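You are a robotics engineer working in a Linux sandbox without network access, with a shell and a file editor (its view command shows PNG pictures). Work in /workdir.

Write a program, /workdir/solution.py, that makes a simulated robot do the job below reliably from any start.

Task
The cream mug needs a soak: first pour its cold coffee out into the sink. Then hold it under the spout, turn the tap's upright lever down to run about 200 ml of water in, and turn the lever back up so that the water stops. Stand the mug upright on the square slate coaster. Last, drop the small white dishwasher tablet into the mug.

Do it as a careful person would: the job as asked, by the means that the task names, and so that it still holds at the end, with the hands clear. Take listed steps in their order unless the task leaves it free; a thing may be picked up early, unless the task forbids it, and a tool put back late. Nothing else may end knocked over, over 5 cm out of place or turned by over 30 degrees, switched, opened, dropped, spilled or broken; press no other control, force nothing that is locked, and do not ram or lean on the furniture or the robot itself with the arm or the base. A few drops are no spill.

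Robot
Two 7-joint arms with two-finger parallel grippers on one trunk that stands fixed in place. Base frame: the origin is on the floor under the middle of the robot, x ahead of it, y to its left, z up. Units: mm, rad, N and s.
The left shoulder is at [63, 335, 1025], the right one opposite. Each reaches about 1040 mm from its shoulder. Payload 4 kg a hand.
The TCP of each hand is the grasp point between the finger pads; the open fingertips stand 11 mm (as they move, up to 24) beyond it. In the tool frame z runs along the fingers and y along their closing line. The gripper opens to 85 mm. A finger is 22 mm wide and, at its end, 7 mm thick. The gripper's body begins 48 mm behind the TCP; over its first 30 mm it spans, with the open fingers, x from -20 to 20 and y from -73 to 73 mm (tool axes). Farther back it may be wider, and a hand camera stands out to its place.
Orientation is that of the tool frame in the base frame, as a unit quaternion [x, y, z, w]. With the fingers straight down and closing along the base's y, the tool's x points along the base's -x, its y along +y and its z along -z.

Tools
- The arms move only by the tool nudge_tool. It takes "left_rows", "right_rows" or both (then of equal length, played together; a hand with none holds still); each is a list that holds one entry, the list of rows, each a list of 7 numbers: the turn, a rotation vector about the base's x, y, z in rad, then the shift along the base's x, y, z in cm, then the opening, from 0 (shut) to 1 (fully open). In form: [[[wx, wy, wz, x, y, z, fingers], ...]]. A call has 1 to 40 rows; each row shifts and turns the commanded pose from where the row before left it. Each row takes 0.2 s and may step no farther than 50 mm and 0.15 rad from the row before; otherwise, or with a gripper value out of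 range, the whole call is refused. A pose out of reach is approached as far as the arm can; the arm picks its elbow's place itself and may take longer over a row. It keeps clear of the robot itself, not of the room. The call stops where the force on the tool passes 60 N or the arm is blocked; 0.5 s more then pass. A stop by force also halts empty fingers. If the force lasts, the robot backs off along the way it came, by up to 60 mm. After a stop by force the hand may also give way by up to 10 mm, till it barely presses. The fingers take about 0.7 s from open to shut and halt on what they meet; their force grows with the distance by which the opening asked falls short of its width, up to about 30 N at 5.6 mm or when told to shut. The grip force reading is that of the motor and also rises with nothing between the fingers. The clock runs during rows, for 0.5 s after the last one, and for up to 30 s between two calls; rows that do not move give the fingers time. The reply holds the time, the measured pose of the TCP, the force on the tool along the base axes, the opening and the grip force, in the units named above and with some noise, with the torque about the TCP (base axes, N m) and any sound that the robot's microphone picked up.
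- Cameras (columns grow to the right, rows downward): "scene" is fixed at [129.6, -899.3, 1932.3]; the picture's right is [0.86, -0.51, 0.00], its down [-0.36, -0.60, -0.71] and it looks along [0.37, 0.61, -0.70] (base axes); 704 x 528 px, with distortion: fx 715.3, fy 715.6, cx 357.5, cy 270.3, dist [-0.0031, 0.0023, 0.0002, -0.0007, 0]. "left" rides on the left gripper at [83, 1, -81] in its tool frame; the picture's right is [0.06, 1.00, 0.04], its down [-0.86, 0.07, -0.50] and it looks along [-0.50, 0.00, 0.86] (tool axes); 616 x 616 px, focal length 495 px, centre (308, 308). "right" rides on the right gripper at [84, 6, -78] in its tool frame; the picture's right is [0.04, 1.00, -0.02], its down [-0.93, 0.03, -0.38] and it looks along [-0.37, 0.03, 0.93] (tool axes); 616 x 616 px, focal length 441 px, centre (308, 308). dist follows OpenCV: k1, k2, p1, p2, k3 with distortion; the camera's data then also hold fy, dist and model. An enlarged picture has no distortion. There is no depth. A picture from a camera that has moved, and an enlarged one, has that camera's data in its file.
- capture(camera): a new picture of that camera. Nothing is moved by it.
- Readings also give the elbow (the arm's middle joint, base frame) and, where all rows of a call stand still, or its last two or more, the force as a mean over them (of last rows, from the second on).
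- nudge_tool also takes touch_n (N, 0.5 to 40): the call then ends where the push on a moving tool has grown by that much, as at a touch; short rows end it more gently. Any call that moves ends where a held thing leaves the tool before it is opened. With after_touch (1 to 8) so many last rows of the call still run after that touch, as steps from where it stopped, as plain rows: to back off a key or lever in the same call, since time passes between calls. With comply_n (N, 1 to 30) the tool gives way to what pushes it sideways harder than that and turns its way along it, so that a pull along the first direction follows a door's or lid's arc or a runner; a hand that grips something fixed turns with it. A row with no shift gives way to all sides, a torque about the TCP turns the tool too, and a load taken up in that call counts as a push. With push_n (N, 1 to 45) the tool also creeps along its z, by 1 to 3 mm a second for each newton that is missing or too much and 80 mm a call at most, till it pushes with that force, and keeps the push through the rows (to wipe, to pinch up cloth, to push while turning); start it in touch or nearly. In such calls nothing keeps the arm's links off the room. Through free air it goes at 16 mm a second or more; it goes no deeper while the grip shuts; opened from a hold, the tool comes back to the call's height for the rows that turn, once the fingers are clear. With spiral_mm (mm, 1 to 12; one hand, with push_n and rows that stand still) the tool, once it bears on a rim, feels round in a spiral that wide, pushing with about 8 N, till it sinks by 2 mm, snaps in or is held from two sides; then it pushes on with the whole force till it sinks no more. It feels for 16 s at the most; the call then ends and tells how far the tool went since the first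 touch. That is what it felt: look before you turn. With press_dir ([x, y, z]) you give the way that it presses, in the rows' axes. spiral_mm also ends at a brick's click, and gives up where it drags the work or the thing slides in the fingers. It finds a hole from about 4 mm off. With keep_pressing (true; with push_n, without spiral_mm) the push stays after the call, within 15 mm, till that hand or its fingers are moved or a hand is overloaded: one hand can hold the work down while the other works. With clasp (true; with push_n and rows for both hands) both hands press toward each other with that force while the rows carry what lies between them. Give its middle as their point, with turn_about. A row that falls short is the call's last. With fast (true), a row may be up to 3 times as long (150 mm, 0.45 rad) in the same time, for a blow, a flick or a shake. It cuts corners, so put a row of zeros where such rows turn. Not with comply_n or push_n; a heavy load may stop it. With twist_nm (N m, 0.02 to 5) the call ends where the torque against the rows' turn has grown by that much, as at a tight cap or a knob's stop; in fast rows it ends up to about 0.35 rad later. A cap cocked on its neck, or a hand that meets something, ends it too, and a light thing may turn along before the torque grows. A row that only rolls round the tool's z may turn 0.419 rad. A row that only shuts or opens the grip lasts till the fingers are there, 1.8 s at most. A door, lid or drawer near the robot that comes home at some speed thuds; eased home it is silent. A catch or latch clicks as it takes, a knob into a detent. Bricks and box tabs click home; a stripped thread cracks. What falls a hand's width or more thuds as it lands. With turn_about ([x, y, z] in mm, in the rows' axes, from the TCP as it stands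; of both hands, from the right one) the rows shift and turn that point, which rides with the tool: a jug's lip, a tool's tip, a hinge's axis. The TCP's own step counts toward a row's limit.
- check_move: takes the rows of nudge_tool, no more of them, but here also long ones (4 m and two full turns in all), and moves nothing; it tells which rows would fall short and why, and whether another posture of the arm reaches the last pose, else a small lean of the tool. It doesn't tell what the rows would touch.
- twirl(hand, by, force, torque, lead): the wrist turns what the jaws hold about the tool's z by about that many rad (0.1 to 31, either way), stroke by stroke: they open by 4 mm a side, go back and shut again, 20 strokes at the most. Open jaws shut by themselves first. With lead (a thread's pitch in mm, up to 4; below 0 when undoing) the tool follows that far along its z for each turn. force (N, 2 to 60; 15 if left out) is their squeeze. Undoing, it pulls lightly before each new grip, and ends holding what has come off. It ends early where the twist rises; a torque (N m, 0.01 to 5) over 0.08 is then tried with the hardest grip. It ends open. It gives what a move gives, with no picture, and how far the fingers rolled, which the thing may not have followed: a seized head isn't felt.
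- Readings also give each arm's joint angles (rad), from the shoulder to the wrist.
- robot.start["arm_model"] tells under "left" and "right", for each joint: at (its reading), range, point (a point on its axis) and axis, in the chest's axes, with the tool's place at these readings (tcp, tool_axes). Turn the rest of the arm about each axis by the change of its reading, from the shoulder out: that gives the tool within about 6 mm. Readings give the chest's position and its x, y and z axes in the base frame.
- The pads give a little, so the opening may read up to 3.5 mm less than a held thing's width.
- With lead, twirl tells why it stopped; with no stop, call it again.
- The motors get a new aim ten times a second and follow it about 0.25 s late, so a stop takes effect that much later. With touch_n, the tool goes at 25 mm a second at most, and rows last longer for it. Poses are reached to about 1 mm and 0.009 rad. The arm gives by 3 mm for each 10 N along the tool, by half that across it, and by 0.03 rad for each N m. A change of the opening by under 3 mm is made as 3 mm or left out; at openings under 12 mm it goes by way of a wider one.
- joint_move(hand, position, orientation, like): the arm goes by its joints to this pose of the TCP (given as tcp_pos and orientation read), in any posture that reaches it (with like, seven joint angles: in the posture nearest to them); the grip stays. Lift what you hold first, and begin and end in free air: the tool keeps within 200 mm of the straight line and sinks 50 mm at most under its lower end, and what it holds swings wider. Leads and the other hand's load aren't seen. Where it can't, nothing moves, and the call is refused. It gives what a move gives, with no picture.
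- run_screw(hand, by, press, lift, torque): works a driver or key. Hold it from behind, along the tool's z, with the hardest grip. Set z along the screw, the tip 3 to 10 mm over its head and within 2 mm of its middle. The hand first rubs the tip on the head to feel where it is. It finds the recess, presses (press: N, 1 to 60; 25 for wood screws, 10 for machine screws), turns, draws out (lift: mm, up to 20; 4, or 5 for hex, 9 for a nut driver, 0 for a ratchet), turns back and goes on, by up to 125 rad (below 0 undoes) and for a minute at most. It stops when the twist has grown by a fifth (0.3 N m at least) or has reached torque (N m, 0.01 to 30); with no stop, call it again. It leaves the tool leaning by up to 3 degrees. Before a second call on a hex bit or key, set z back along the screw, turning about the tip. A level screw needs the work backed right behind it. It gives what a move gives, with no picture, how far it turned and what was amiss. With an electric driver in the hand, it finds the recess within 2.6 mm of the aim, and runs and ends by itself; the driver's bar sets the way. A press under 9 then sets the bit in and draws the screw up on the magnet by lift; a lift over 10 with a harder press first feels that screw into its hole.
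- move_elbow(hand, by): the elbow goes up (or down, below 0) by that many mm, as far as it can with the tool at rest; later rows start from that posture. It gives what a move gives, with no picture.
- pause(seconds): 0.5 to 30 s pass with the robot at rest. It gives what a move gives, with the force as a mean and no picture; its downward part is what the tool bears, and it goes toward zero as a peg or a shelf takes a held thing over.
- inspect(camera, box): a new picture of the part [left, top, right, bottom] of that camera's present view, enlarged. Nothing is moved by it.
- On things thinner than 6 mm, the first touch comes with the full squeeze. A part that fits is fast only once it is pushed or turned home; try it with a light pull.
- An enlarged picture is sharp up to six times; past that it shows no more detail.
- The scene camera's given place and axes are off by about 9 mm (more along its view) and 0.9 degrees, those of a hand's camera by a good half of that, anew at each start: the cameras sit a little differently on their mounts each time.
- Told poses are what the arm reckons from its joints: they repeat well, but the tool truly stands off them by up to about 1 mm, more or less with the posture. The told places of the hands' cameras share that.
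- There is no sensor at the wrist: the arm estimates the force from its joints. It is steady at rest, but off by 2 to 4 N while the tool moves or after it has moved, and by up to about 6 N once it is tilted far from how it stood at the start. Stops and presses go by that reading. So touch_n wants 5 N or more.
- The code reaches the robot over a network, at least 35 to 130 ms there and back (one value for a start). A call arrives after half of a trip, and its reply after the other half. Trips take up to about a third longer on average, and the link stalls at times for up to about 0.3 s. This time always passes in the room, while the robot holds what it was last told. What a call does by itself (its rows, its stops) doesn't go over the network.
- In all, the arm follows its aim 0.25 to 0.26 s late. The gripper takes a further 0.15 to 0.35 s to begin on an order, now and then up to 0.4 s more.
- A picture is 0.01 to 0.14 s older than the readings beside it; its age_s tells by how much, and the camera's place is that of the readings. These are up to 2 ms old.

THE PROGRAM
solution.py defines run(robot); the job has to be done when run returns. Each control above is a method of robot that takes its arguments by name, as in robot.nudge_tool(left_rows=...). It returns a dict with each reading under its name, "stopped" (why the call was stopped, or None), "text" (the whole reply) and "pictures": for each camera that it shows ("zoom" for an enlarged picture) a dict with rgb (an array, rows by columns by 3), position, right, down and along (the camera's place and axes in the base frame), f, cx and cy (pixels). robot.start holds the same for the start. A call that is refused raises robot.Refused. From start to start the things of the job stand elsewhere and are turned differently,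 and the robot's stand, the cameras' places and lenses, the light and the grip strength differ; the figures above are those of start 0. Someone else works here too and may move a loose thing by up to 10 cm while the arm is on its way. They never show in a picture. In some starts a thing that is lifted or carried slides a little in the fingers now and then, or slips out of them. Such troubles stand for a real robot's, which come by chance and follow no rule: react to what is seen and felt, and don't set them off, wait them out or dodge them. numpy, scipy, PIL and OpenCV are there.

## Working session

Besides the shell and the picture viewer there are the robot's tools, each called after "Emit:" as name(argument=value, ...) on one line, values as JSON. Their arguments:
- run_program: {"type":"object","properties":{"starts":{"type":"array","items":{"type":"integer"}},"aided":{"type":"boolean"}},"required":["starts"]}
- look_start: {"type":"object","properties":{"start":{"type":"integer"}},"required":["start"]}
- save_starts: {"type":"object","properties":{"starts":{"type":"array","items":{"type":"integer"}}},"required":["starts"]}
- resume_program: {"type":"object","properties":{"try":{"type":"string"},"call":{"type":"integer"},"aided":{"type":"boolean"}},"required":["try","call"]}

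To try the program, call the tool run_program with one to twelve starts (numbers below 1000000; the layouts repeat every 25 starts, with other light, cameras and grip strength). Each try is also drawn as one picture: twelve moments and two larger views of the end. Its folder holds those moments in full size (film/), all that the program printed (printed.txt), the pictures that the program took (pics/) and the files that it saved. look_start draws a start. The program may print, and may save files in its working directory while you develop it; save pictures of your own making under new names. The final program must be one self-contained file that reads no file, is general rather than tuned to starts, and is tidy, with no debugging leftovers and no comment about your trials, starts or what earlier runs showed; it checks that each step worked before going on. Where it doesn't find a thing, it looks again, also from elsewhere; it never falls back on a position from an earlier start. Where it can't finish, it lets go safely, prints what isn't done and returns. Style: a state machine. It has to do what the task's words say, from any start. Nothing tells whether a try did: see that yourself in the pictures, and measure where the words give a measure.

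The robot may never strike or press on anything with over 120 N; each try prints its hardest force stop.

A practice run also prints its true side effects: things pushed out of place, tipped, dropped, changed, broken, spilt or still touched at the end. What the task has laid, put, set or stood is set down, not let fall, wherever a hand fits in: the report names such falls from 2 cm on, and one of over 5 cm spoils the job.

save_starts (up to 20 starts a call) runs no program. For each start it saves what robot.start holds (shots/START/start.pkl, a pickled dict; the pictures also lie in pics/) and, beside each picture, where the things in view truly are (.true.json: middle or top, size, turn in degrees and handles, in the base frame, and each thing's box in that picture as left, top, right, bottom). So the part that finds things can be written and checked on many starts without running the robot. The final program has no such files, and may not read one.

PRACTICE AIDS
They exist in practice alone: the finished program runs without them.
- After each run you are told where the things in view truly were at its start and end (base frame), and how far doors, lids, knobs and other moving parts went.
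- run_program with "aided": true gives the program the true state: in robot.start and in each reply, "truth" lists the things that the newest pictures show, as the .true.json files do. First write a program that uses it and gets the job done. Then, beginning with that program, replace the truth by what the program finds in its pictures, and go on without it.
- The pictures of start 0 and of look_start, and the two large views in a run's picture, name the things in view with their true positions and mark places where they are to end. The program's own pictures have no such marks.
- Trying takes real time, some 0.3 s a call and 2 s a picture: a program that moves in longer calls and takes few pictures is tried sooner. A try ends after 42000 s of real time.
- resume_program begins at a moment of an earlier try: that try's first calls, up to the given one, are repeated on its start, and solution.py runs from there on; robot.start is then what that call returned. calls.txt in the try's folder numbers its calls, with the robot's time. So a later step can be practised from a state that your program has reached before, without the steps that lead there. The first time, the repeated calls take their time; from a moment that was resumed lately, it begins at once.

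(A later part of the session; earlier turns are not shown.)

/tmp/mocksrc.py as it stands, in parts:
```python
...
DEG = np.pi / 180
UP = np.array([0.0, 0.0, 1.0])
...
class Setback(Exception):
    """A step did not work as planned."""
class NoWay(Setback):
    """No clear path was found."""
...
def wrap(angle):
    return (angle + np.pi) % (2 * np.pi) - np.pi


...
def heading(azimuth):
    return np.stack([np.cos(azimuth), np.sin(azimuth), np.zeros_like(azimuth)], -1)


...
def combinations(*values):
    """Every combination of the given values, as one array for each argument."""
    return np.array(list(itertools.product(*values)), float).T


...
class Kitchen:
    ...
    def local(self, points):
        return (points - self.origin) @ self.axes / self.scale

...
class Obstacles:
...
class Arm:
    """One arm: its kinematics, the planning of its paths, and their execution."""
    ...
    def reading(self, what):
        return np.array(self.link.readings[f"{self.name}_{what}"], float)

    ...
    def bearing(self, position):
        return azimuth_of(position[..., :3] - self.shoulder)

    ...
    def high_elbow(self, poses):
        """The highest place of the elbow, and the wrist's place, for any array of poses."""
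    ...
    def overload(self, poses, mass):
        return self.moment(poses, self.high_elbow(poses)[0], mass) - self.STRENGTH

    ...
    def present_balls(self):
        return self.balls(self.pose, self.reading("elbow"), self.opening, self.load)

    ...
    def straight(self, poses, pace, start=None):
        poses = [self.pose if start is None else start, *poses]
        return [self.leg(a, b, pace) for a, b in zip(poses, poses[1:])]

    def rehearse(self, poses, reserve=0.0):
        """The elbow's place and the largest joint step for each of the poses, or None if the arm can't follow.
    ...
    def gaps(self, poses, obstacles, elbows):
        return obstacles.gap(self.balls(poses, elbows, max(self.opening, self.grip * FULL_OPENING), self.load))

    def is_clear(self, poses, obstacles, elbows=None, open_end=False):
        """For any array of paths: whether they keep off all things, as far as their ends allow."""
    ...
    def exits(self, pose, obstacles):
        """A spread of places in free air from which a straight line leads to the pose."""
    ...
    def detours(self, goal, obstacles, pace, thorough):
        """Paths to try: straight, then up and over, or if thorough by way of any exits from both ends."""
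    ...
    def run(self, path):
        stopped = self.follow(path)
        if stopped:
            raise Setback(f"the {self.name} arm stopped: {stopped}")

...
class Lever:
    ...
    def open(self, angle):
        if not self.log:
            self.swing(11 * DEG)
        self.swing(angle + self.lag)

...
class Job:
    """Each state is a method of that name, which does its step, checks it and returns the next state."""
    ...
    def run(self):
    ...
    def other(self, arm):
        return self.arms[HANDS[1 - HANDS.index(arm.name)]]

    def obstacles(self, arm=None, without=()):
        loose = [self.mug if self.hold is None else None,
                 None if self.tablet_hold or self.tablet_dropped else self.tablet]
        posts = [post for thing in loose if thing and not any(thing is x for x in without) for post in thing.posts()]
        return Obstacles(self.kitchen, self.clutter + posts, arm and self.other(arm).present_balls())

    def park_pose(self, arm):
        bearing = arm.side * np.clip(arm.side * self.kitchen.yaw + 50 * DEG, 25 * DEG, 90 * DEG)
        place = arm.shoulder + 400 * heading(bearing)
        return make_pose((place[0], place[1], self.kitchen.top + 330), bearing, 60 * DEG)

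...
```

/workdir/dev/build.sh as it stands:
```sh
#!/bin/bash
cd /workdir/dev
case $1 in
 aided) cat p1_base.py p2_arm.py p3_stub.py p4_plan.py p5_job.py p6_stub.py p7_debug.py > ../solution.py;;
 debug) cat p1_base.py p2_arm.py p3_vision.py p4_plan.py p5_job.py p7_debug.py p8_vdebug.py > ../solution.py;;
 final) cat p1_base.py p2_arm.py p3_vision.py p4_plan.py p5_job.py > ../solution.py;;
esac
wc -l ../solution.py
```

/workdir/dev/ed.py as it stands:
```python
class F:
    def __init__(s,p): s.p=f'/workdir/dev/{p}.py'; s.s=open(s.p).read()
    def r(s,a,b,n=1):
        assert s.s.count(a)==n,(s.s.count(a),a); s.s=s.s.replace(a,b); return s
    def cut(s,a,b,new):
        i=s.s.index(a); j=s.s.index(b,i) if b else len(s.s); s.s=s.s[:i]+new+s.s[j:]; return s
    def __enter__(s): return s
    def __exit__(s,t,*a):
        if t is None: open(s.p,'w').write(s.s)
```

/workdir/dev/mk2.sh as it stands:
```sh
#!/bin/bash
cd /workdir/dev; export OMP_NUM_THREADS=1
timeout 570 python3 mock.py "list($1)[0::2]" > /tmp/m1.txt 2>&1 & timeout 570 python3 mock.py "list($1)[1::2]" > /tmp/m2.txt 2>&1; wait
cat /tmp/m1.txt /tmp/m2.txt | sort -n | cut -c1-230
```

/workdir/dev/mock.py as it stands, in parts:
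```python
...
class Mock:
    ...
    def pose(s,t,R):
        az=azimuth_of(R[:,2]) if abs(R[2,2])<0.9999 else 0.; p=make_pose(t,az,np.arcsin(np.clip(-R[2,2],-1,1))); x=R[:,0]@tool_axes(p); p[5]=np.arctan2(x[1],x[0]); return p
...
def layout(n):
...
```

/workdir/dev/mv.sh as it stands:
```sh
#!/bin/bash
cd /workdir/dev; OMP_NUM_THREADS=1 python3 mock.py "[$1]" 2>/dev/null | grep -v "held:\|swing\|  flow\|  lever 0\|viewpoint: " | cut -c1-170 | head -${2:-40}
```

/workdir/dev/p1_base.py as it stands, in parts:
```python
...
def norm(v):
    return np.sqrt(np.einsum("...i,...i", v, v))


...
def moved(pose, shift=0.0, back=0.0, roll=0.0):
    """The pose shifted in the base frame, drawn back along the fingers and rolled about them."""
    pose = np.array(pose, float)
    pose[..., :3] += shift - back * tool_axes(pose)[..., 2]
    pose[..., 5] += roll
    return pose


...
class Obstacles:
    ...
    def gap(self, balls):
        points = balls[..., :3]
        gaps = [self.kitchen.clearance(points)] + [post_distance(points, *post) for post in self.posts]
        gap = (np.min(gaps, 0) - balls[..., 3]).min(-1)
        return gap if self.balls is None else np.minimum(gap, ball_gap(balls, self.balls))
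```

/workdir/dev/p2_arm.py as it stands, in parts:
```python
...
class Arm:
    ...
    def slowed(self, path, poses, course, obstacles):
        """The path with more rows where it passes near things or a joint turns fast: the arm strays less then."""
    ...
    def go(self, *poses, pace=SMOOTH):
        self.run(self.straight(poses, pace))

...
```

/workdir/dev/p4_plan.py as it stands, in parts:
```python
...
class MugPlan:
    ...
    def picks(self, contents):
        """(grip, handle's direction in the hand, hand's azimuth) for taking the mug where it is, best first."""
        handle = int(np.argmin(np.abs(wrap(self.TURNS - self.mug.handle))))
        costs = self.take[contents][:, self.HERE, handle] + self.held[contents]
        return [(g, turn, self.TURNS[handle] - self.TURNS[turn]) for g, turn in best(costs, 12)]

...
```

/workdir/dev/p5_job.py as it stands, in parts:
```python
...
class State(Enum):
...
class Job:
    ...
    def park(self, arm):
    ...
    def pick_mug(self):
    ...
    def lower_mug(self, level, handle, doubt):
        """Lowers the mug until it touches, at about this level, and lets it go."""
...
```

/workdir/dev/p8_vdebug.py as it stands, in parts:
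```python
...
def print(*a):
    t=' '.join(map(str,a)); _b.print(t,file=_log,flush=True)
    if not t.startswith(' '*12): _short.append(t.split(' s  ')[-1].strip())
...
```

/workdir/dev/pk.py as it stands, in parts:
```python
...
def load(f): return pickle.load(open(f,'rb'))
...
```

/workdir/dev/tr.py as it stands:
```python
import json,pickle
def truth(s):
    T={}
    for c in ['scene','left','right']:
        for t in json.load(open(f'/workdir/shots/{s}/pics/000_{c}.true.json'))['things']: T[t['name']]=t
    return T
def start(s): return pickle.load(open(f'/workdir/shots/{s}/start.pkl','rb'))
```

```bash
cd /workdir/dev && cat p7_debug.py p8_vdebug.py; ./mv.sh 11 40
```

```text
np.set_printoptions(precision=1,suppress=True,linewidth=200)
_sw=Lever.swing
def _swing(s,aim):
    _sw(s,aim); print(f'            swing t {s.arm.link.clock} aim {aim/DEG:.1f} angle {s.angle/DEG:.1f} F {(s.arm.reading("wrist_force")-s.idle_force)@s.kitchen.axes} w {s.arm.opening}')
Lever.swing=_swing
_rw=Job.run_water
def _run(s,*a,**k):
    r=_rw(s,*a,**k); print(f'            flow {s.flow:.0f} swept {r:.3f}'); return r
Job.run_water=_run
_tr=Job.travel
def _travel(s,o,aim,alone=True):
    o=list(o); t=time.time(); tag=_tr(s,[(a,g,th,(i,tg)) for i,(a,g,th,tg) in enumerate(o)],aim,alone); a=o[tag[0]][0]
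    print(f'            {aim}: {a.name} #{tag[0]}/{len(o)} at {s.kitchen.local(a.tcp).round()} az {wrap(a.pose[3]-s.kitchen.yaw)/DEG:.0f} pitch {a.pose[4]/DEG:.0f} err {norm(a.tcp-o[tag[0]][1][:3]):.1f} q {a.reading("joint angles")}')
    return tag[1]
Job.travel=_travel
_call=Link.call
_seen=set()
def _c(s,control,**k):
    d=_call(s,control,**k)
    for l in d.get('text','').split('\n'):
        if not l.startswith(('left','right','chest','time','taken')) and l and (l not in _seen or 'so far' not in l): _seen.add(l); print('            !!',s.clock,control,l[:200])
    return d
Link.call=_c

import pickle, inspect as _inspect, builtins as _b
_log=open('log.txt','w')
def note(*a): _b.print('               .',*a,file=_log,flush=True)
_short=[]
def print(*a):
    t=' '.join(map(str,a)); _b.print(t,file=_log,flush=True)
    if not t.startswith(' '*12): _short.append(t.split(' s  ')[-1].strip())
_sn=Eyes.snap; _n=[0]
def _snap(s,name):
    p=_sn(s,name); tag=[f.function for f in _inspect.stack()[1:8] if f.function[0] not in '<_']
    tag='-'.join(tag[:tag.index('run')][::-1]) if 'run' in tag else 'x'; _n[0]+=1
    note('snap',_n[0],name,tag); J=_J[0]
    def plain(x): return x and dict(vars(x))
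    pickle.dump({'name':name,'pic':s.link.readings['pictures'][name],'state':{k:v for k,v in s.link.readings.items() if k not in('pictures','arm_model','text')},
       'errors':s.errors,'job':{k:plain(getattr(J,k)) for k in ('kitchen','mug','coaster','tablet')},'clutter':J.clutter,'hold':J.hold and (J.hold.rim,J.hold.axis),
       'loads':{h:a.load.balls for h,a in s.arms.items()}},open(f's{_n[0]:02d}_{name}_{tag}.pkl','wb'))
    return p
Eyes.snap=_snap
_J=[]
def run(robot):
    pickle.dump(dict(robot.start),open('start.pkl','wb')); _J.append(Job(robot)); J=_J[0]
    try: J.run()
    finally:
        _b.print(f'{J.link.clock:.0f}s', '; '.join(_short)[-1100:])
        if J.kitchen: note('kitchen',J.kitchen.origin,J.kitchen.yaw/DEG,J.kitchen.scale)
{'mug': array([ -39., -315.,   48.]), 'slate coaster': array([ 169., -309.,    3.]), 'dishwasher tablet': array([-217., -360.,    8.])} 46.0 [-737.   -17.4 -901.9] 49.0
   0.0 s  SURVEY
  47.5 s  PICK_MUG
            to the mug: left #0/12 at [-158. -330.  205.] az 1 pitch 45 err 0.0 q [-2.  -1.  -1.3  1.2 -0.7  1.3 -0.6]
  67.2 s  CARRY_MUG
  67.3 s  POUR
            over the bowl: left #5/40 at [-10. -40.  85.] az 22 pitch 45 err 0.1 q [-2.9 -0.3 -2.7  1.9  0.9  0.7 -1.7]
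  94.0 s  CARRY_MUG
  94.1 s  SET_DOWN
            to stand the mug down: left #0/18 at [ 45.  -1. -65.] az 21 pitch 45 err 0.2 q [-2.9 -0.8 -2.3  2.   1.2  0.1 -2.2]
 105.2 s  FILL_STANDING
          the hands can't reach spout and lever at once, so the mug stands under the spout
            to the lever: left #5/12 at [ 118. -160.  212.] az 40 pitch 10 err 0.2 q [-0.2  1.  -0.7  1.   1.9  1.9 -1.9]
          the mug holds 145 ml
 159.1 s  FILL_STANDING
          the hands can't reach spout and lever at once, so the mug stands under the spout
            to the lever: left #5/12 at [ 118. -160.  212.] az 40 pitch 10 err 0.2 q [-0.2  1.  -0.7  1.   1.9  1.9 -1.9]
          the mug holds 200 ml
 215.1 s  PICK_MUG
            to the mug: left #0/12 at [-43. -55.  35.] az 31 pitch 45 err 0.0 q [-2.4 -0.7 -2.   1.9  0.2  0.6 -1.4]
 250.0 s  CARRY_MUG
 250.1 s  SET_DOWN
          found no clear way to stand the mug down
 252.2 s  RECOVER
 252.2 s  CARRY_MUG
 252.3 s  SET_DOWN
          found no clear way to stand the mug down
 254.4 s  RECOVER
 254.4 s  CARRY_MUG
 254.5 s  SET_DOWN
```

```bash
cd /workdir/dev && cat > d1.py <<'EOF'
import sys
sys.argv=['x']
exec(open('mock.py').read().split("if __name__")[0])
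import os
n=int(os.environ['N'])
st,T=layout(n); m=Mock(st,T)
J=Job(m)
class Stop(Exception): pass
_t0=Job.travel
def tr(s,o,aim,alone=True):
    o=list(o)
    try: return _t0(s,o,aim,alone)
    except Setback as e:
        print('FAIL',e,len(o))
        arm,goal,then,tag=o[0]
        ob=s.obstacles(arm); k=s.kitchen
        print('start',k.local(arm.tcp),wrap(arm.pose[3]-k.yaw)/DEG,arm.pose[4]/DEG,'q',arm.reading('joint angles'),'over',arm.overload(arm.pose,arm.load.mass),'gap',arm.gaps(arm.pose,ob,arm.high_elbow(arm.pose)[0]))
        print('exits',len(arm.exits(arm.pose,ob)))
        for arm,goal,then,tag in o[:8]:
            st=[0,0,0,0]
            for th in (False,True):
              for path in arm.detours(goal,ob,Arm.SMOOTH,th):
                poses=np.vstack([arm.pose,*path]); st[0]+=1
                if arm.is_clear(poses,ob):
                    st[1]+=1
                    c=arm.rehearse(poses,0.2)
                    if c is not None:
                        st[2]+=1
                        onward = np.vstack([goal, *arm.straight(then, arm.BRISK, goal)])
                        st[3]+=arm.rehearse(np.vstack([poses, onward]), .2) is not None
            print(' goal',tag[0] if isinstance(tag,tuple) else '',k.local(goal[:3]),wrap(goal[3]-k.yaw)/DEG,'exits',len(arm.exits(goal,ob)),'over',arm.overload(goal,arm.load.mass),st)
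        os._exit(0)
Job.travel=tr
J.run()
EOF
for n in 11 12 23; do N=$n OMP_NUM_THREADS=1 python3 -u d1.py 2>&1 | grep -A14 "^FAIL" & done; wait
```

```text
FAIL the right arm stopped: the hand fell short of its aim 5
start [  63.9 -480.9  111.6] -61.999999999999986 45.00001788302177 q [-0.1  1.5  2.4  1.5  1.6 -1.6 -3. ] over -922.7943162843876 gap 8.886753859669057
exits 19
 goal 1 [  63.9 -480.9  111.6] -61.999999999999986 exits 19 over -922.7329132106415 [57, 55, 0, 0]
 goal 1 [  64.3 -480.7  111.6] -71.99999999999997 exits 19 over -805.1599718515281 [57, 53, 0, 0]
 goal 1 [  64.8 -480.6  111.6] -81.99999999999999 exits 19 over -674.6448448558581 [56, 52, 0, 0]
 goal 1 [  65.3 -480.5  111.6] -91.99999999999997 exits 19 over -535.485719928462 [57, 53, 0, 0]
 goal 1 [  65.9 -480.6  111.6] -101.99999999999999 exits 19 over -390.5484849486129 [57, 53, 0, 0]
FAIL found no clear way to stand the mug down 4
start [ 45.1  -1.  -65.8] 18.0 59.99999999999999 q [-1.1  0.6  0.   2.  -2.1 -0.1  2. ] over -1075.5138601582385 gap 35.994107212260715
exits 19
 goal 1 [ 234.2 -344.4  111.3] -32.00000000000004 exits 19 over -152.22129868597722 [49, 30, 0, 0]
 goal 1 [ 234.5 -344.   111.3] -42.00000000000001 exits 19 over -112.94657673322536 [46, 29, 0, 0]
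 goal 1 [ 234.9 -343.7  111.3] -51.99999999999999 exits 19 over -54.148622867696304 [49, 31, 0, 0]
 goal 1 [ 227.6 -341.   111.3] -62.000000000000036 exits 18 over -21.980584207519314 [47, 29, 0, 0]
FAIL found no clear way to stand the mug down 8
start [ 45.6  -1.6 -65.2] 31.000000000000004 45.0 q [-3.  -0.7 -2.6  1.9  1.1  0.4 -2.1] over -1103.7986282935522 gap 37.05347674912117
exits 19
 goal 1 [ 166.2 -307.6  110.5] -38.99999999999999 exits 19 over -270.62751239010413 [54, 35, 0, 0]
 goal 1 [ 166.  -308.   110.5] -29.000000000000004 exits 19 over -264.50050229319686 [55, 38, 0, 0]
 goal 1 [ 166.6 -307.2  110.5] -49.00000000000001 exits 19 over -249.5278154325938 [55, 36, 0, 0]
 goal 1 [ 165.8 -308.5  110.5] -18.99999999999999 exits 19 over -231.2525739370808 [53, 34, 0, 0]
 goal 1 [ 165.6 -308.9  110.5] -9.0 exits 19 over -171.45517303203405 [55, 38, 0, 0]
 goal 1 [ 165.6 -309.5  110.5] 0.9999999999999887 exits 19 over -85.91404951411823 [56, 36, 0, 0]
 goal 1 [ 167.  -306.9  110.5] -58.99999999999999 exits 19 over -201.567097914 [54, 37, 0, 0]
 goal 1 [ 159.4 -305.3  110.5] 11.000000000000002 exits 19 over -19.146704286600652 [53, 34, 0, 0]
```

```bash
cd /workdir/dev && cat > e7.py <<'EOF'
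from ed import F
with F('p5_job') as f:
    f.r('''    def pick_mug(self):
        self.mug =''','''    def pick_mug(self):
        for arm in self.arms.values():      # parking unwinds the joints, which is hard to do with the mug in hand
            self.park(arm)
        self.mug =''')
    f.r("self.plan.picks(self.contents):","self.plan.picks(self.contents, self.shunned):")
    f.r('''        self.plan = self.hold = self.lever = None
''','''        self.plan = self.hold = self.lever = None
        self.shunned = []                   # grips with which the arm got nowhere
''')
    f.r('''    doubts: int = 0     # how often setting it down was broken off
''','''    doubts: int = 0     # how often setting it down was broken off
    setbacks: int = 0
''')
    f.r('''        if self.hold:
            arm = self.hold.arm
            if abs(arm.pose[5]) > 0.01:
                arm.go(moved(arm.pose, roll=-arm.pose[5]))
            return State.CARRY_MUG
        if self.tablet_hold:''','''        if self.hold:
            return self.recover_hold()
        if self.tablet_hold:''')
    f.r('''    def recover(self):
''','''    def recover_hold(self):
        """Rights the held mug; if the arm doesn't get away with it, stands it back to take it in another way."""
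        hold, arm = self.hold, self.hold.arm
        hold.setbacks += 1
        if abs(arm.pose[5]) > 0.01:
            arm.go(moved(arm.pose, roll=-arm.pose[5]))
        if hold.setbacks < 2 or norm((arm.tcp + arm.axes @ hold.rim - self.mug.foot)[:2]) > 20:
            return State.CARRY_MUG
        self.shunned.append(hold.grip)
        self.lower_mug(self.mug.foot[2], arm.pose[3] + hold.handle, 14)
        return State.PICK_MUG

    def recover(self):
''')
with F('p4_plan') as f:
    f.r("def picks(self, contents):","def picks(self, contents, shunned):")
    f.r('''self.held[contents]
        return [(g, turn, self.TURNS''','''self.held[contents]
        costs[shunned] += 3 * self.PICK_COST
        return [(g, turn, self.TURNS''')
with F('p2_arm') as f:
    f.r('''            if obstacles.gap(limbs).min() > 3:
                return self.slowed(path, poses, course[:len(poses)], obstacles)
''','''            path = self.slowed(path, poses, course[:len(poses)], obstacles)
            if obstacles.gap(limbs).min() > 3 and self.rehearse(np.vstack([*path, onward]), reserve) is not None:
                return path
''')
EOF
python3 e7.py && sed -i 's#final) cat p1_base.py p2_arm.py p3_vision.py p4_plan.py p5_job.py > ../solution.py;;#final) cat p1_base.py p2_arm.py p3_vision.py p4_plan.py p5_job.py | grep -v "\#DBG" > ../solution.py;;#' build.sh && cat build.sh | grep final && ./mk2.sh "range(25)"
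```

```text
 final) cat p1_base.py p2_arm.py p3_vision.py p4_plan.py p5_job.py | grep -v "#DBG" > ../solution.py;;
0 yaw 1 t 254 cpu 13 picks 3 jm 4 br 0 M 3158 gap 27 short 0 water 183 right az 40 pitch 0   The job is done. []
1 yaw -1 t 257 cpu 14 picks 3 jm 5 br 1 M 3228 gap 26 short 0 water 183 right az 40 pitch 0   The job is done. []
2 yaw -2 t 282 cpu 21 picks 3 jm 7 br 0 M 3151 gap 28 short 0 water 199 right az 43 pitch 0   The job is done. []
3 yaw 6 t 265 cpu 17 picks 3 jm 5 br 0 M 3294 gap 24 short 1 water 199 right az 31 pitch 0   The job is done. []
4 yaw 2 t 324 cpu 22 picks 4 jm 7 br 0 M 3246 gap 27 short 0 water 183 right az 37 pitch 0   The job is done. []
5 yaw 40 t 266 cpu 16 picks 3 jm 3 br 0 M 3196 gap 19 short 1 water 200 left az 40 pitch 0  STAND The job is done. []
6 yaw 43 t 279 cpu 22 picks 3 jm 5 br 0 M 2886 gap 28 short 0 water 200 left az 40 pitch 5  STAND The job is done. []
7 yaw 47 t 358 cpu 23 picks 4 jm 5 br 1 M 3006 gap 16 short 2 water 200 left az 34 pitch 0  STAND The job is done. []
8 yaw 7 t 226 cpu 11 picks 3 jm 4 br 0 M 3270 gap 12 short 0 water 183 right az 31 pitch 0   The job is done. []
9 yaw 43 t 243 cpu 11 picks 3 jm 3 br 0 M 2898 gap 24 short 0 water 200 left az 40 pitch 0  STAND The job is done. []
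10 yaw -2 t 314 cpu 26 picks 4 jm 5 br 0 M 3027 gap 27 short 2 water 199 right az 43 pitch 0   The job is done. []
11 yaw 49 t 322 cpu 27 picks 3 jm 6 br 0 M 2691 gap 25 short 2 water 200 left az 40 pitch 10  STAND The job is done. []
12 yaw -38 t 266 cpu 16 picks 3 jm 5 br 0 M 2524 gap -44 short 0 water 200 right az 43 pitch 0  STAND The job is done. ['no clear way back for the right arm']
13 yaw -5 t 269 cpu 14 picks 3 jm 5 br 1 M 3077 gap 22 short 0 water 199 right az 43 pitch 0   The job is done. []
14 yaw 1 t 267 cpu 17 picks 3 jm 5 br 0 M 3198 gap 27 short 0 water 199 right az 40 pitch 0   The job is done. []
15 yaw 6 t 253 cpu 9 picks 3 jm 5 br 0 M 3244 gap 27 short 0 water 199 right az 31 pitch 0   The job is done. []
16 yaw 41 t 302 cpu 19 picks 3 jm 5 br 0 M 2984 gap 17 short 2 water 200 left az 34 pitch 0  STAND The job is done. []
17 yaw 1 t 285 cpu 17 picks 3 jm 6 br 0 M 3214 gap 22 short 0 water 183 right az 37 pitch 0   The job is done. []
18 yaw 5 t 259 cpu 16 picks 3 jm 4 br 1 M 3231 gap 18 short 0 water 199 right az 34 pitch 0   The job is done. []
19 yaw 3 t 327 cpu 27 picks 4 jm 5 br 0 M 3129 gap 14 short 1 water 183 right az 43 pitch 0   The job is done. []
20 yaw -7 t 255 cpu 16 picks 3 jm 5 br 0 M 3074 gap 22 short 0 water 183 right az 46 pitch 0   The job is done. []
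21 yaw 5 t 309 cpu 24 picks 4 jm 5 br 0 M 3210 gap 26 short 0 water 183 right az 40 pitch 0   The job is done. []
22 yaw 1 t 288 cpu 25 picks 4 jm 4 br 0 M 3052 gap 9 short 0 water 183 right az 43 pitch 0   The job is done. []
23 yaw 52 t 256 cpu 11 picks 3 jm 4 br 0 M 2668 gap -0 short 0 water 200 left az 43 pitch 5  STAND The job is done. []
24 yaw 43 t 271 cpu 12 picks 3 jm 4 br 0 M 3125 gap 24 short 0 water 200 left az 34 pitch 0  STAND The job is done. []
```

```bash
cd /workdir/dev && ./mv.sh 12 200 | awk '/GAP/{g++; if(g>2) next} {print}' | head -50; ./mv.sh 23 200 | grep -B2 -A2 GAP | head; cat p3_stub.py | head -30
```

```text
{'mug': array([  27., -264.,   48.]), 'slate coaster': array([  65., -483.,    4.]), 'dishwasher tablet': array([-210., -244.,    9.])} -38.0 [-761.8  -75.6 -907.8] -38.0
   0.0 s  SURVEY
  53.5 s  PICK_MUG
            to the mug: right #0/12 at [ -91. -230.  206.] az -12 pitch 45 err 0.0 q [-1.3 -0.2 -0.9  1.9  0.3  0.6 -0.7]
  69.2 s  CARRY_MUG
  69.3 s  POUR
            over the bowl: right #0/40 at [-10.  10.  65.] az 61 pitch 45 err 0.1 q [ 2.1 -0.6  2.2  1.8 -0.   0.3  0.8]
  98.5 s  CARRY_MUG
  98.6 s  SET_DOWN
            to stand the mug down: right #0/17 at [ 45.  -1. -65.] az 18 pitch 45 err 0.1 q [ 0.2  0.7  0.4  1.9  0.3 -0.2 -0.6]
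 119.2 s  FILL_STANDING
          the hands can't reach spout and lever at once, so the mug stands under the spout
            to the lever: right #0/12 at [ 122. -168.  187.] az 43 pitch 0 err 0.0 q [-0.5  0.6  0.5  1.9  1.  -1.4 -0.7]
          the mug holds 144 ml
 146.9 s  FILL_STANDING
          the hands can't reach spout and lever at once, so the mug stands under the spout
            to the lever: right #0/12 at [ 122. -168.  187.] az 43 pitch 0 err 0.0 q [-0.5  0.7  0.5  1.9  1.  -1.4 -0.7]
          the mug holds 200 ml
 171.9 s  PICK_MUG
            to the mug: right #0/12 at [-19. -36.  49.] az 28 pitch 60 err 0.3 q [-0.7  0.5 -0.7  1.7  0.7  0.6 -0.5]
 198.6 s  CARRY_MUG
 198.7 s  SET_DOWN
            to stand the mug down: right #0/5 at [  64. -481.  112.] az -62 pitch 60 err 0.1 q [-0.8  0.5 -0.1  1.3  0.5  1.1 -1.2]
 219.0 s  CHECK_MUG
 222.4 s  PICK_TABLET
            to the tablet: right #0/8 at [-210. -244.  174.] az 20 pitch 90 err 0.0 q [-1.   0.  -0.5  1.6  0.   1.5  0.2]
 233.5 s  DROP_TABLET
            over the mug: right #0/10 at [  61. -482.  146.] az -18 pitch 75 err 0.1 q [-1.1  0.6 -0.3  1.   0.2  1.3 -0.1]
 247.0 s  CHECK_MUG
          no clear way back for the right arm
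 247.0 s  RECOVER
            GAP -8.174772041970328
            GAP -25.07847400202902
 260.0 s  CHECK_MUG
The job is done.

12 yaw -38 t 266 cpu 16 picks 3 jm 5 br 0 M 2524 gap -44 short 0 water 200 right az 43 pitch 0  STAND The job is done. ['no clear way back for the right arm']
{'mug': array([-253., -434.,   47.]), 'slate coaster': array([ 237., -346.,    3.]), 'dishwasher tablet': array([-101., -429.,    8.])} 15.0 [-818.3 -272.4 -918.4] 52.0
   0.0 s  SURVEY
            GAP -0.47885522663371205
  47.8 s  PICK_MUG
            to the mug: left #0/12 at [-382. -435.  210.] az -2 pitch 45 err 0.0 q [-1.4 -1.1 -0.9  1.9 -0.6  1.3 -0.4]
TRUE={}
SINK_RIM=(0,0,205)
def note(*a): pass
@dataclass
class Mount:
    position: np.ndarray
    axes: np.ndarray
@dataclass
class Inside:
    rim: np.ndarray
    axis: np.ndarray
    volume: float = None
    is_dark: bool = False
class Pic:
    def without(s,*a): return s
class Eyes:
    def __init__(s,link,arms):
        s.link=link; s.arms=arms; s.mounts={}; TRUE.clear(); TRUE['robot']=link.robot
        for h,a in arms.items():
            c=link.readings['pictures'][h]
            s.mounts[h]=Mount((c['position']-a.tcp)@a.axes,a.axes.T@np.c_[c['right'],c['down'],c['along']])
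        for t in link.readings['truth']: TRUE[t['name']]=t
    def snap(s,name):
        for t in s.link.call('capture',camera=name)['truth']: TRUE[t['name']]=t
        return Pic()
    def measure_kitchen(s,pictures,k): return k
    def align_scene(s,*a): pass
def true_kitchen():
    k=TRUE['sink bowl']; return Kitchen(np.array([*k['centre'][:2],k['foot_top_z'][1]]),(k['yaw']+90)*DEG,(k['size'][0]+k['size'][1])/727)
def find_sink(p): return true_kitchen()
```

```bash
cd /workdir/dev && sed -n 30,47p p3_stub.py; sed -n '/^class Kitchen/,$p' p1_base.py; cat > d2.py <<'EOF'
import sys
sys.argv=['x']
exec(open('mock.py').read().split("if __name__")[0])
import os
n=int(os.environ['N'])
st,T=layout(n); m=Mock(st,T)
J=Job(m)
_p=Job.park
def park(s,arm):
    try:
        was=arm.name in s.parked
        _p(s,arm)
        if not was: print('parked',arm.name,s.kitchen.local(arm.tcp))
    except Setback as e:
        ob=s.obstacles(arm); k=s.kitchen
        print('FAIL',k.local(arm.tcp),arm.pose[3:]/DEG,arm.reading('joint angles'),arm.gaps(arm.pose,ob,arm.high_elbow(arm.pose)[0]),arm.gaps(arm.pose,ob,arm.reading('elbow')),arm.high_elbow(arm.pose)[0],arm.reading('elbow'),k.local(s.park_pose(arm)[:3]),[(k.local(t),r) for t,r in s.clutter])
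        raise
Job.park=park
J.run()
EOF
N=12 python3 d2.py | grep -A22 FAIL
```

```text
def find_sink(p): return true_kitchen()
def post_bodies(*a): return []
def mug_bodies(*a): return []
def likely_clutter(k): return [(k.point((110,-680,225)),122.),(k.point((150,-520,33)),70.),(k.point((-240,-790,15)),80.)]
def find_clutter(p,k): return likely_clutter(k)
def find_mug(p,k,near=None):
    m=TRUE['mug']; a=m['yaw']*DEG; c=np.array(m['centre'])-heading(a)*(m['size'][0]-m['size'][1])/2
    return Mug(np.array([c[0],c[1],m['foot_top_z'][0]]),a,k.scale)
def _block(n):
    m=TRUE.get(n); return m and Block(np.array([*m['centre'][:2],m['foot_top_z'][1]]),m['yaw']*DEG,np.array(m['size']))
def find_coaster(p,k,near=None): return _block('slate coaster')
def find_tablet(p,k,near=None): return _block('dishwasher tablet')
def look_inside(p,scale,rim,axis=UP,across=None): return Inside(rim,axis,TRUE['robot'].water)
def holds_tablet(*a): return True
def lever_turn(*a): return TRUE['tap lever']['now']*DEG
def find_lever(p,k,most): return np.zeros(3),min(most,TRUE['tap lever']['now']*DEG)


class Kitchen:
    """The sink's frame: from the bowl's middle at worktop height, u to the wall, v to the left.

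    The constants are the proportions of the fittings at scale 1; place, turn and scale are measured.
    """
    origin: np.ndarray
    yaw: float
    scale: float

    HEIGHT, FRONT, WALL = 909.0, -318.0, 310.0
    BOWL_HALF, BOWL_CORNER, BOWL_DEPTH = (185.0, 168.0), 45.0, 170.0
    OUTLET = (43.0, 0.0, 211.0)
    COLUMN_U, ARCH_Z, TUBE = 233.0, 256.0, 12.0
    LEVER_PIVOT, LEVER_GRIP = (233.0, -64.5, 53.0), (233.0, -64.5, 138.0)
    LEVER_ROD = ((233.0, -62.3, 76.0), (233.0, -65.7, 158.0))
    FIXED_BOXES = (
        ((-60, -3000, 520), (400, 3000, 2000)),     # wall cupboards
        ((-365, -3000, -2000), (400, 3000, -260)),  # fronts
        ((-365, -3000, -260), (-300, 3000, -50)),   # their handles
        ((100, 290, 0), (400, 3000, 420)),          # soap and board
        ((-230, 620, 0), (400, 3000, 200)),         # pot
        ((-170, -3000, 0), (400, -900, 240)),       # toaster
        ((210, -80, 0), (256, 160, 75)),            # tap body and plug
    )

    @property
    def top(self):
        return self.origin[2]

    @property
    def axes(self):
        return rotation(UP * self.yaw)

    def point(self, uvz):
        return self.origin + self.scale * np.asarray(uvz, float) @ self.axes.T

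    def local(self, points):
        return (points - self.origin) @ self.axes / self.scale

    def clearance(self, points):
        """Distance from the points to the furniture and the tap (without its lever)."""
        p = self.local(points)
        u, v, z = np.moveaxis(p, -1, 0)
        core = np.array(self.BOWL_HALF) - self.BOWL_CORNER
        in_bowl = self.BOWL_CORNER - box_distance(p[..., :2], -core, core)
        aside = np.maximum(np.maximum(in_bowl + 0.08 * np.minimum(z, 0), self.FRONT - u), 0)
        worktop = np.where(aside > 0, np.hypot(aside, np.maximum(z, 0)), z)
        bend = (self.COLUMN_U - self.OUTLET[0]) / 2
        across = u - self.OUTLET[0] - bend
        ring = np.hypot(across, np.maximum(z - self.ARCH_Z, 0)) - bend
        under = np.where(across < 0, np.maximum(self.OUTLET[2] - z, 0), 0)
        gaps = [worktop, z + self.BOWL_DEPTH, self.WALL - u, np.sqrt(ring ** 2 + v ** 2 + under ** 2) - self.TUBE]
        gaps += [box_distance(p, low, high) for low, high in self.FIXED_BOXES]
        return self.scale * np.min(gaps, 0)


@dataclass
class Mug:
    foot: np.ndarray    # middle of its underside
    handle: float       # azimuth
    scale: float

    RADIUS, BORE, HEIGHT, FLOOR = 39.0, 34.8, 95.0, 5.5
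    LIP, BEAD = 38.15, 2.1      # the lip is a ring of this radius and half thickness
    HANDLE = ((44, 76), (56, 78), (67, 71), (72, 56), (67, 40), (56, 28), (45, 22))   # out from the axis, up

    @property
    def rim(self):
        return self.foot + UP * self.HEIGHT * self.scale

    @property
    def radius(self):
        return self.RADIUS * self.scale

    def handle_points(self, azimuth):
        """The handle's middle line, from the foot, for any array of azimuths."""
        out, up = self.scale * np.array(self.HANDLE, float).T
        return heading(np.asarray(azimuth))[..., None, :] * out[:, None] + UP * up[:, None]

    def posts(self):
        return [(self.rim, self.radius), (self.rim + self.scale * (60 * heading(self.handle) - 10 * UP), 18.0)]


@dataclass
class Block:
    """A box that lies flat on the worktop."""
    top: np.ndarray     # middle of its upper face
    yaw: float          # azimuth of its first side
    size: np.ndarray

    def posts(self):
        return [(self.top, norm(self.size[:2]) / 2)]


COASTER_SIZE = np.array([98.0, 98.0, 6.0])
TABLET_SIZE = np.array([26.0, 36.0, 16.0])


@dataclass
class Obstacles:
    kitchen: Kitchen
    posts: list                 # loose things, as upright cylinders (top, radius)
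    balls: np.ndarray = None    # the other arm

    def gap(self, balls):
        points = balls[..., :3]
        gaps = [self.kitchen.clearance(points)] + [post_distance(points, *post) for post in self.posts]
        gap = (np.min(gaps, 0) - balls[..., 3]).min(-1)
        return gap if self.balls is None else np.minimum(gap, ball_gap(balls, self.balls))


FAIL [  60.7 -482.   146.2] [-56.  75.   0.] [-1.1  0.6 -0.3  1.   0.2  1.3 -0.1] 25.632671889426945 25.632671889426945 [ 186.9 -518.7 1378.8] [ 157.3 -541.1 1375.5] [-266.1 -593.1  322.5] [(array([ 110., -680.,  225.]), 122.0), (array([ 150., -520.,   33.]), 70.0), (array([-240., -790.,   15.]), 80.0)]
          no clear way back for the right arm
 247.0 s  RECOVER
            GAP -8.174772041970328
            GAP -25.07847400202902
            GAP -36.34760864206834
            GAP -41.98217596208776
            GAP -42.9255191277148
            GAP -43.754753993645025
parked right [-266.1 -593.1  322.5]
 260.0 s  CHECK_MUG
            to a viewpoint: right #0/14 at [  -3. -483.  207.] az -3 pitch 60 err 0.2 q [-1.3  0.3 -0.2  1.4 -0.2  1.   0.4]
parked right [-266.2 -592.9  322.4]
The job is done.
```

```bash
cd /workdir/dev && cat > e7.py <<'EOF'
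from ed import F
with F('p1_base') as f:
    f.r('''    balls: np.ndarray = None    # the other arm
''','''    balls: np.ndarray = None    # the other arm
    margin: float = 28.0        # what paths are to keep from them all
''')
with F('p2_arm') as f:
    f.r("wanted = np.minimum(28, gap","wanted = np.minimum(obstacles.margin, gap")
    f.r('''        turn, rise, length = combinations(np.arange(0, 360, 40) * DEG, np.arange(5, 86, 20) * DEG, (70, 150, 250, 360))
''','''        turn, rise, length = combinations(np.arange(0, 360, 40) * DEG, np.array([-10, 0, 20, 45, 65, 85]) * DEG,
                                          (70, 150, 250, 360))
''')
with F('p5_job') as f:
    f.r('''        return Obstacles(self.kitchen, self.clutter + posts, arm and self.other(arm).present_balls())
''','''        return Obstacles(self.kitchen, self.clutter + posts, arm and self.other(arm).present_balls(),
                         Obstacles.margin / (2 if self.is_cramped else 1))
''')
    f.r('''        self.surveyed, self.setbacks = False, 0
''','''        self.surveyed, self.setbacks = False, 0
        self.is_cramped = False             # no way was found lately, so paths may pass closer to things
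''')
    f.r('''                    state, self.setbacks = State.RECOVER, self.setbacks + 1
''','''                    state, self.setbacks = State.RECOVER, self.setbacks + 1
                    self.is_cramped = isinstance(setback, NoWay)
''')
    f.r('''                    self.parked.discard(arm.name)
                    arm.run(path)
''','''                    self.parked.discard(arm.name)
                    self.is_cramped = False
                    arm.run(path)
''')
    f.r('raise Setback(f"no clear way back','raise NoWay(f"no clear way back')
    f.r('''        for pose in (near, moved(near, -40 * heading(arm.bearing(near))), moved(arm.pose, 40 * UP)):
            if arm.rehearse(arm.straight([pose], Arm.SMOOTH)[0]) is not None:
                return arm.go(pose, pace=(18.0, 0.1))
''','''        for pose in (near, moved(near, -40 * heading(arm.bearing(near))), moved(arm.pose, 40 * UP)):
            poses = np.vstack([arm.pose, *arm.straight([pose], Arm.SMOOTH)])
            gaps = arm.gaps(poses, Obstacles(self.kitchen, self.clutter), arm.high_elbow(poses)[0])
            if gaps.min() > min(gaps[0] - 2, 1) and arm.rehearse(poses) is not None:
                return arm.go(pose, pace=(18.0, 0.1))
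''')
EOF
python3 e7.py && ./mk2.sh "[12,23]+list(range(25,61))"
```

```text
12 yaw -38 t 249 cpu 15 picks 3 jm 4 br 0 M 2504 gap 14 short 0 water 200 right az 43 pitch 0  STAND The job is done. []
23 yaw 52 t 274 cpu 13 picks 3 jm 5 br 0 M 2597 gap -0 short 0 water 200 left az 43 pitch 5  STAND The job is done. []
25 yaw -0 t 292 cpu 23 picks 4 jm 5 br 0 M 3192 gap 27 short 0 water 183 right az 40 pitch 0   The job is done. []
26 yaw 1 t 269 cpu 15 picks 3 jm 5 br 1 M 3229 gap 27 short 0 water 183 right az 37 pitch 0   The job is done. []
27 yaw -3 t 296 cpu 17 picks 4 jm 6 br 0 M 3114 gap 28 short 0 water 199 right az 43 pitch 0   The job is done. []
28 yaw 2 t 52 cpu 30 picks 0 jm 2 br 0 M 1167 gap 99 short 0 water 0  Not done: pouring the mug out; running the water in; standin ['found no clear way to the mug', 'found no clear way to the mug']
29 yaw 0 t 306 cpu 24 picks 4 jm 5 br 0 M 3241 gap 14 short 0 water 183 right az 37 pitch 0   The job is done. []
30 yaw 41 t 258 cpu 11 picks 3 jm 3 br 0 M 2881 gap 28 short 0 water 200 left az 40 pitch 0  STAND The job is done. []
31 yaw 43 t 271 cpu 14 picks 3 jm 5 br 1 M 2937 gap 10 short 0 water 200 left az 43 pitch 0  STAND The job is done. []
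32 yaw 46 t 312 cpu 19 picks 4 jm 5 br 1 M 2997 gap 10 short 0 water 200 left az 31 pitch 0  STAND The job is done. []
33 yaw 5 t 319 cpu 29 picks 4 jm 6 br 0 M 3227 gap 10 short 0 water 183 right az 34 pitch 0   The job is done. []
34 yaw 44 t 47 cpu 16 picks 0 jm 2 br 0 M 2389 gap 78 short 0 water 0  Not done: pouring the mug out; running the water in; standin ['found no clear way to the mug', 'found no clear way to the mug']
35 yaw 2 t 319 cpu 23 picks 4 jm 6 br 1 M 3139 gap 13 short 0 water 199 right az 40 pitch 0   The job is done. []
36 yaw 48 t 304 cpu 19 picks 3 jm 5 br 0 M 2774 gap 27 short 1 water 200 left az 43 pitch 0  STAND The job is done. []
37 yaw -36 t 242 cpu 18 picks 3 jm 4 br 0 M 2504 gap 24 short 0 water 199 right az 43 pitch 0  STAND The job is done. []
38 yaw -4 t 277 cpu 18 picks 3 jm 5 br 1 M 3113 gap 28 short 0 water 199 right az 43 pitch 0   The job is done. []
39 yaw -1 t 281 cpu 18 picks 3 jm 5 br 1 M 3162 gap 27 short 0 water 199 right az 40 pitch 0   The job is done. []
40 yaw 2 t 259 cpu 19 picks 3 jm 5 br 0 M 3216 gap 27 short 0 water 199 right az 37 pitch 0   The job is done. []
41 yaw 44 t 385 cpu 29 picks 4 jm 7 br 1 M 2924 gap 11 short 1 water 200 left az 34 pitch 0  STAND The job is done. []
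42 yaw 3 t 254 cpu 21 picks 3 jm 4 br 0 M 3243 gap 20 short 0 water 183 right az 37 pitch 0   The job is done. []
43 yaw 8 t 325 cpu 26 picks 4 jm 7 br 0 M 3276 gap 27 short 0 water 199 right az 31 pitch 0   The job is done. []
44 yaw 7 t 272 cpu 19 picks 3 jm 4 br 0 M 3229 gap 27 short 0 water 184 right az 40 pitch 0   The job is done. []
45 yaw -5 t 270 cpu 17 picks 3 jm 5 br 1 M 3093 gap 15 short 0 water 183 right az 43 pitch 0   The job is done. []
46 yaw 6 t 278 cpu 15 picks 3 jm 5 br 0 M 3209 gap 26 short 0 water 183 right az 40 pitch 0   The job is done. []
47 yaw -2 t 315 cpu 20 picks 4 jm 5 br 0 M 3042 gap 25 short 0 water 183 right az 43 pitch 0   The job is done. []
48 yaw 54 t 281 cpu 17 picks 3 jm 4 br 0 M 2468 gap 14 short 0 water 200 left az 43 pitch 5  STAND The job is done. []
49 yaw 44 t 319 cpu 20 picks 4 jm 4 br 1 M 2939 gap 23 short 0 water 200 left az 34 pitch 0  STAND The job is done. []
50 yaw 5 t 272 cpu 19 picks 3 jm 5 br 1 M 3198 gap 12 short 0 water 183 right az 40 pitch 0   The job is done. []
51 yaw -3 t 303 cpu 19 picks 4 jm 5 br 0 M 3176 gap 13 short 0 water 183 right az 43 pitch 0   The job is done. []
52 yaw -6 t 239 cpu 12 picks 3 jm 4 br 0 M 3072 gap 28 short 0 water 199 right az 46 pitch 0   The job is done. []
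53 yaw 9 t 308 cpu 8 picks 1 jm 6 br 0 M 2551 gap 33 short 0 water 0 STAND Not done: running the water in; standing the mug on the coas ['neither hand reaches the lever', 'neither hand reaches the lever']
54 yaw 3 t 221 cpu 10 picks 2 jm 5 br 0 M 3248 gap 26 short 0 water 183 right az 34 pitch 0   The job is done. []
55 yaw 38 t 336 cpu 16 picks 4 jm 6 br 0 M 2931 gap 24 short 0 water 200 left az 37 pitch 0  STAND The job is done. []
56 yaw 45 t 266 cpu 15 picks 3 jm 5 br 0 M 2758 gap 21 short 0 water 200 left az 43 pitch 0  STAND The job is done. []
57 yaw 46 t 409 cpu 36 picks 5 jm 6 br 1 M 2971 gap 25 short 1 water 200 left az 31 pitch 0  STAND The job is done. []
58 yaw 5 t 328 cpu 27 picks 4 jm 6 br 0 M 3238 gap 27 short 0 water 183 right az 34 pitch 0   The job is done. []
59 yaw 42 t 47 cpu 11 picks 0 jm 2 br 0 M 2235 gap 76 short 0 water 0  Not done: pouring the mug out; running the water in; standin ['found no clear way to the mug', 'found no clear way to the mug']
60 yaw 2 t 53 cpu 31 picks 0 jm 2 br 0 M 659 gap 99 short 0 water 0  Not done: pouring the mug out; running the water in; standin ['found no clear way to the mug', 'found no clear way to the mug']
```

```bash
cd /workdir/dev && ./build.sh debug && cd .. && python3 -c "
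import ast;ast.parse(open('solution.py').read())" && python3 -m pyflakes solution.py 2>&1 | head
```

```text
2410 ../solution.py
python3.13: No module named pyflakes
```

Emit:
run_program(starts=[0,5,13])

```text
start 0: the program ran to its end; ended at 382 s after 163 calls; force stops 0; side effects: none; picture: runs/014_start0/film.png
truly, at the start (base frame, mm): mug middle [538.0, -272.0, 937.0], turned -64.0 degrees; sink bowl middle [758.0, 3.0, 735.0], turned -89.0 degrees; slate coaster middle [690.0, -335.0, 893.0], turned -96.0 degrees; dishwasher tablet middle [610.0, -476.0, 898.0], turned -59.0 degrees; dishwasher power button middle [473.0, -444.0, 753.0], slid to -0.0 (shut 0.0, open 2.0); dishwasher program dial middle [465.0, -503.0, 759.0], turned to 0.0 degrees (shut 0.0, open 240.0)
truly, at the end (base frame, mm): mug middle [708.0, -333.0, 943.0], turned 4.0 degrees; sink bowl middle [758.0, 3.0, 735.0], turned -89.0 degrees; slate coaster middle [689.0, -335.0, 893.0], turned -96.0 degrees; dishwasher tablet tray middle [542.0, -782.0, 900.0], turned -116.0 degrees
truly, parts that move: dishwasher power button slides from 0 (shut) to 2 (open) mm: -0 at the start, -0 to -0 on the way, -0 at the end; dishwasher program dial turns from 0 (shut) to 240 (open) degrees: 0 at the start, 0 to 0 on the way, 0 at the end; tap spout turns from 0 (shut) to 60 (open) degrees: 0 at the start, 0 to 0 on the way, 0 at the end; kettle lid turns from 0 (shut) to 82 (open) degrees: -0 at the start, -0 to -0 on the way, -0 at the end; tap lever turns from 0 (shut) to 40 (open) degrees: 0 at the start, 0 to 13.4 on the way, 0 at the end; soap pump slides from 0 (shut) to 14 (open) mm: -0 at the start, -0 to -0 on the way, -0 at the end; kettle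 switch turns from 0 (shut) to 14 (open) degrees: -0 at the start, -0 to -0 on the way, -0 at the end
382s SURVEY; PICK_MUG; CARRY_MUG; POUR; CARRY_MUG; FILL; the mug holds 0 ml; the mug holds 202 ml; CARRY_MUG; SET_DOWN; PICK_MUG; CARRY_MUG; SET_DOWN; CHECK_MUG; PICK_TABLET; DROP_TABLET; joint_move was refused: it found no way there; nothing moved; RECOVER; DROP_TABLET; CHECK_MUG; The job is done.

start 5: the program ran to its end; ended at 383 s after 182 calls; force stops 0; side effects: none; picture: runs/014_start5/film.png
truly, at the start (base frame, mm): mug middle [743.0, 28.0, 966.0], turned 18.0 degrees; sink bowl middle [572.0, 485.0, 758.0], turned -50.0 degrees; slate coaster middle [775.0, 284.0, 921.0], turned 32.0 degrees; dishwasher tablet middle [892.0, -166.0, 926.0], turned -141.0 degrees; tap spout middle [693.0, 587.0, 1195.0], turned to 0.0 degrees (shut 0.0, open 60.0)
truly, at the end (base frame, mm): mug middle [793.0, 286.0, 973.0], turned 6.0 degrees; sink bowl middle [572.0, 485.0, 758.0], turned -50.0 degrees; slate coaster middle [775.0, 284.0, 921.0], turned 32.0 degrees; soap pump middle [377.0, 881.0, 1104.0], slid to -0.0 (shut 0.0, open 14.0)
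truly, parts that move: tap spout turns from 0 (shut) to 60 (open) degrees: 0 at the start, 0 to 0 on the way, 0 at the end; soap pump slides from 0 (shut) to 14 (open) mm: -0 at the start, -0 to -0 on the way, -0 at the end; dishwasher power button slides from 0 (shut) to 2 (open) mm: -0 at the start, -0 to -0 on the way, -0 at the end; dishwasher program dial turns from 0 (shut) to 240 (open) degrees: 0 at the start, 0 to 0 on the way, 0 at the end; kettle lid turns from 0 (shut) to 82 (open) degrees: -0 at the start, -0 to -0 on the way, -0 at the end; tap lever turns from 0 (shut) to 40 (open) degrees: 0 at the start, 0 to 14.7 on the way, 0 at the end; kettle switch turns from 0 (shut) to 14 (open) degrees: -0 at the start, -0 to -0 on the way, -0 at the end; toaster cancel button slides from 0 (shut) to 2 (open) mm: -0 at the start, -0 to -0 on the way, -0 at the end
383s SURVEY; PICK_MUG; CARRY_MUG; POUR; CARRY_MUG; SET_DOWN; FILL_STANDING; the hands can't reach spout and lever at once, so the mug stands under the spout; the mug holds 148 ml; FILL_STANDING; the hands can't reach spout and lever at once, so the mug stands under the spout; the mug holds 201 ml; PICK_MUG; CARRY_MUG; SET_DOWN; CHECK_MUG; PICK_TABLET; the fingers shut to 0 mm, which is not the tablet's width; RECOVER; CHECK_MUG; PICK_TABLET; the tablet is not where it was seen before; PICK_TABLET; DROP_TABLET; CHECK_MUG; The job is done.

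start 13: the program ran to its end; ended at 383 s after 177 calls; force stops 0; side effects: none; picture: runs/014_start13/film.png
truly, at the start (base frame, mm): mug middle [535.0, -385.0, 966.0], turned 89.0 degrees; sink bowl middle [760.0, -81.0, 760.0], turned -95.0 degrees; slate coaster middle [945.0, -422.0, 921.0], turned 179.0 degrees; dishwasher tablet middle [811.0, -554.0, 926.0], turned 138.0 degrees
truly, at the end (base frame, mm): mug middle [960.0, -425.0, 972.0], turned -10.0 degrees; sink bowl middle [760.0, -81.0, 760.0], turned -95.0 degrees; slate coaster middle [945.0, -422.0, 921.0], turned 179.0 degrees; dishwasher tablet tray middle [462.0, -853.0, 928.0], turned -79.0 degrees
truly, parts that move: tap spout turns from 0 (shut) to 60 (open) degrees: 0 at the start, 0 to 0 on the way, -0 at the end; soap pump slides from 0 (shut) to 14 (open) mm: -0 at the start, -0 to -0 on the way, -0 at the end; kettle lid turns from 0 (shut) to 82 (open) degrees: -0 at the start, -0 to -0 on the way, -0 at the end; tap lever turns from 0 (shut) to 40 (open) degrees: 0 at the start, 0 to 13.9 on the way, 0 at the end
383s SURVEY; PICK_MUG; CARRY_MUG; SET_DOWN; PICK_MUG; CARRY_MUG; POUR; CARRY_MUG; FILL; the mug holds 0 ml; the mug holds 205 ml; CARRY_MUG; SET_DOWN; PICK_MUG; CARRY_MUG; SET_DOWN; CHECK_MUG; PICK_TABLET; DROP_TABLET; CHECK_MUG; The job is done.
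```

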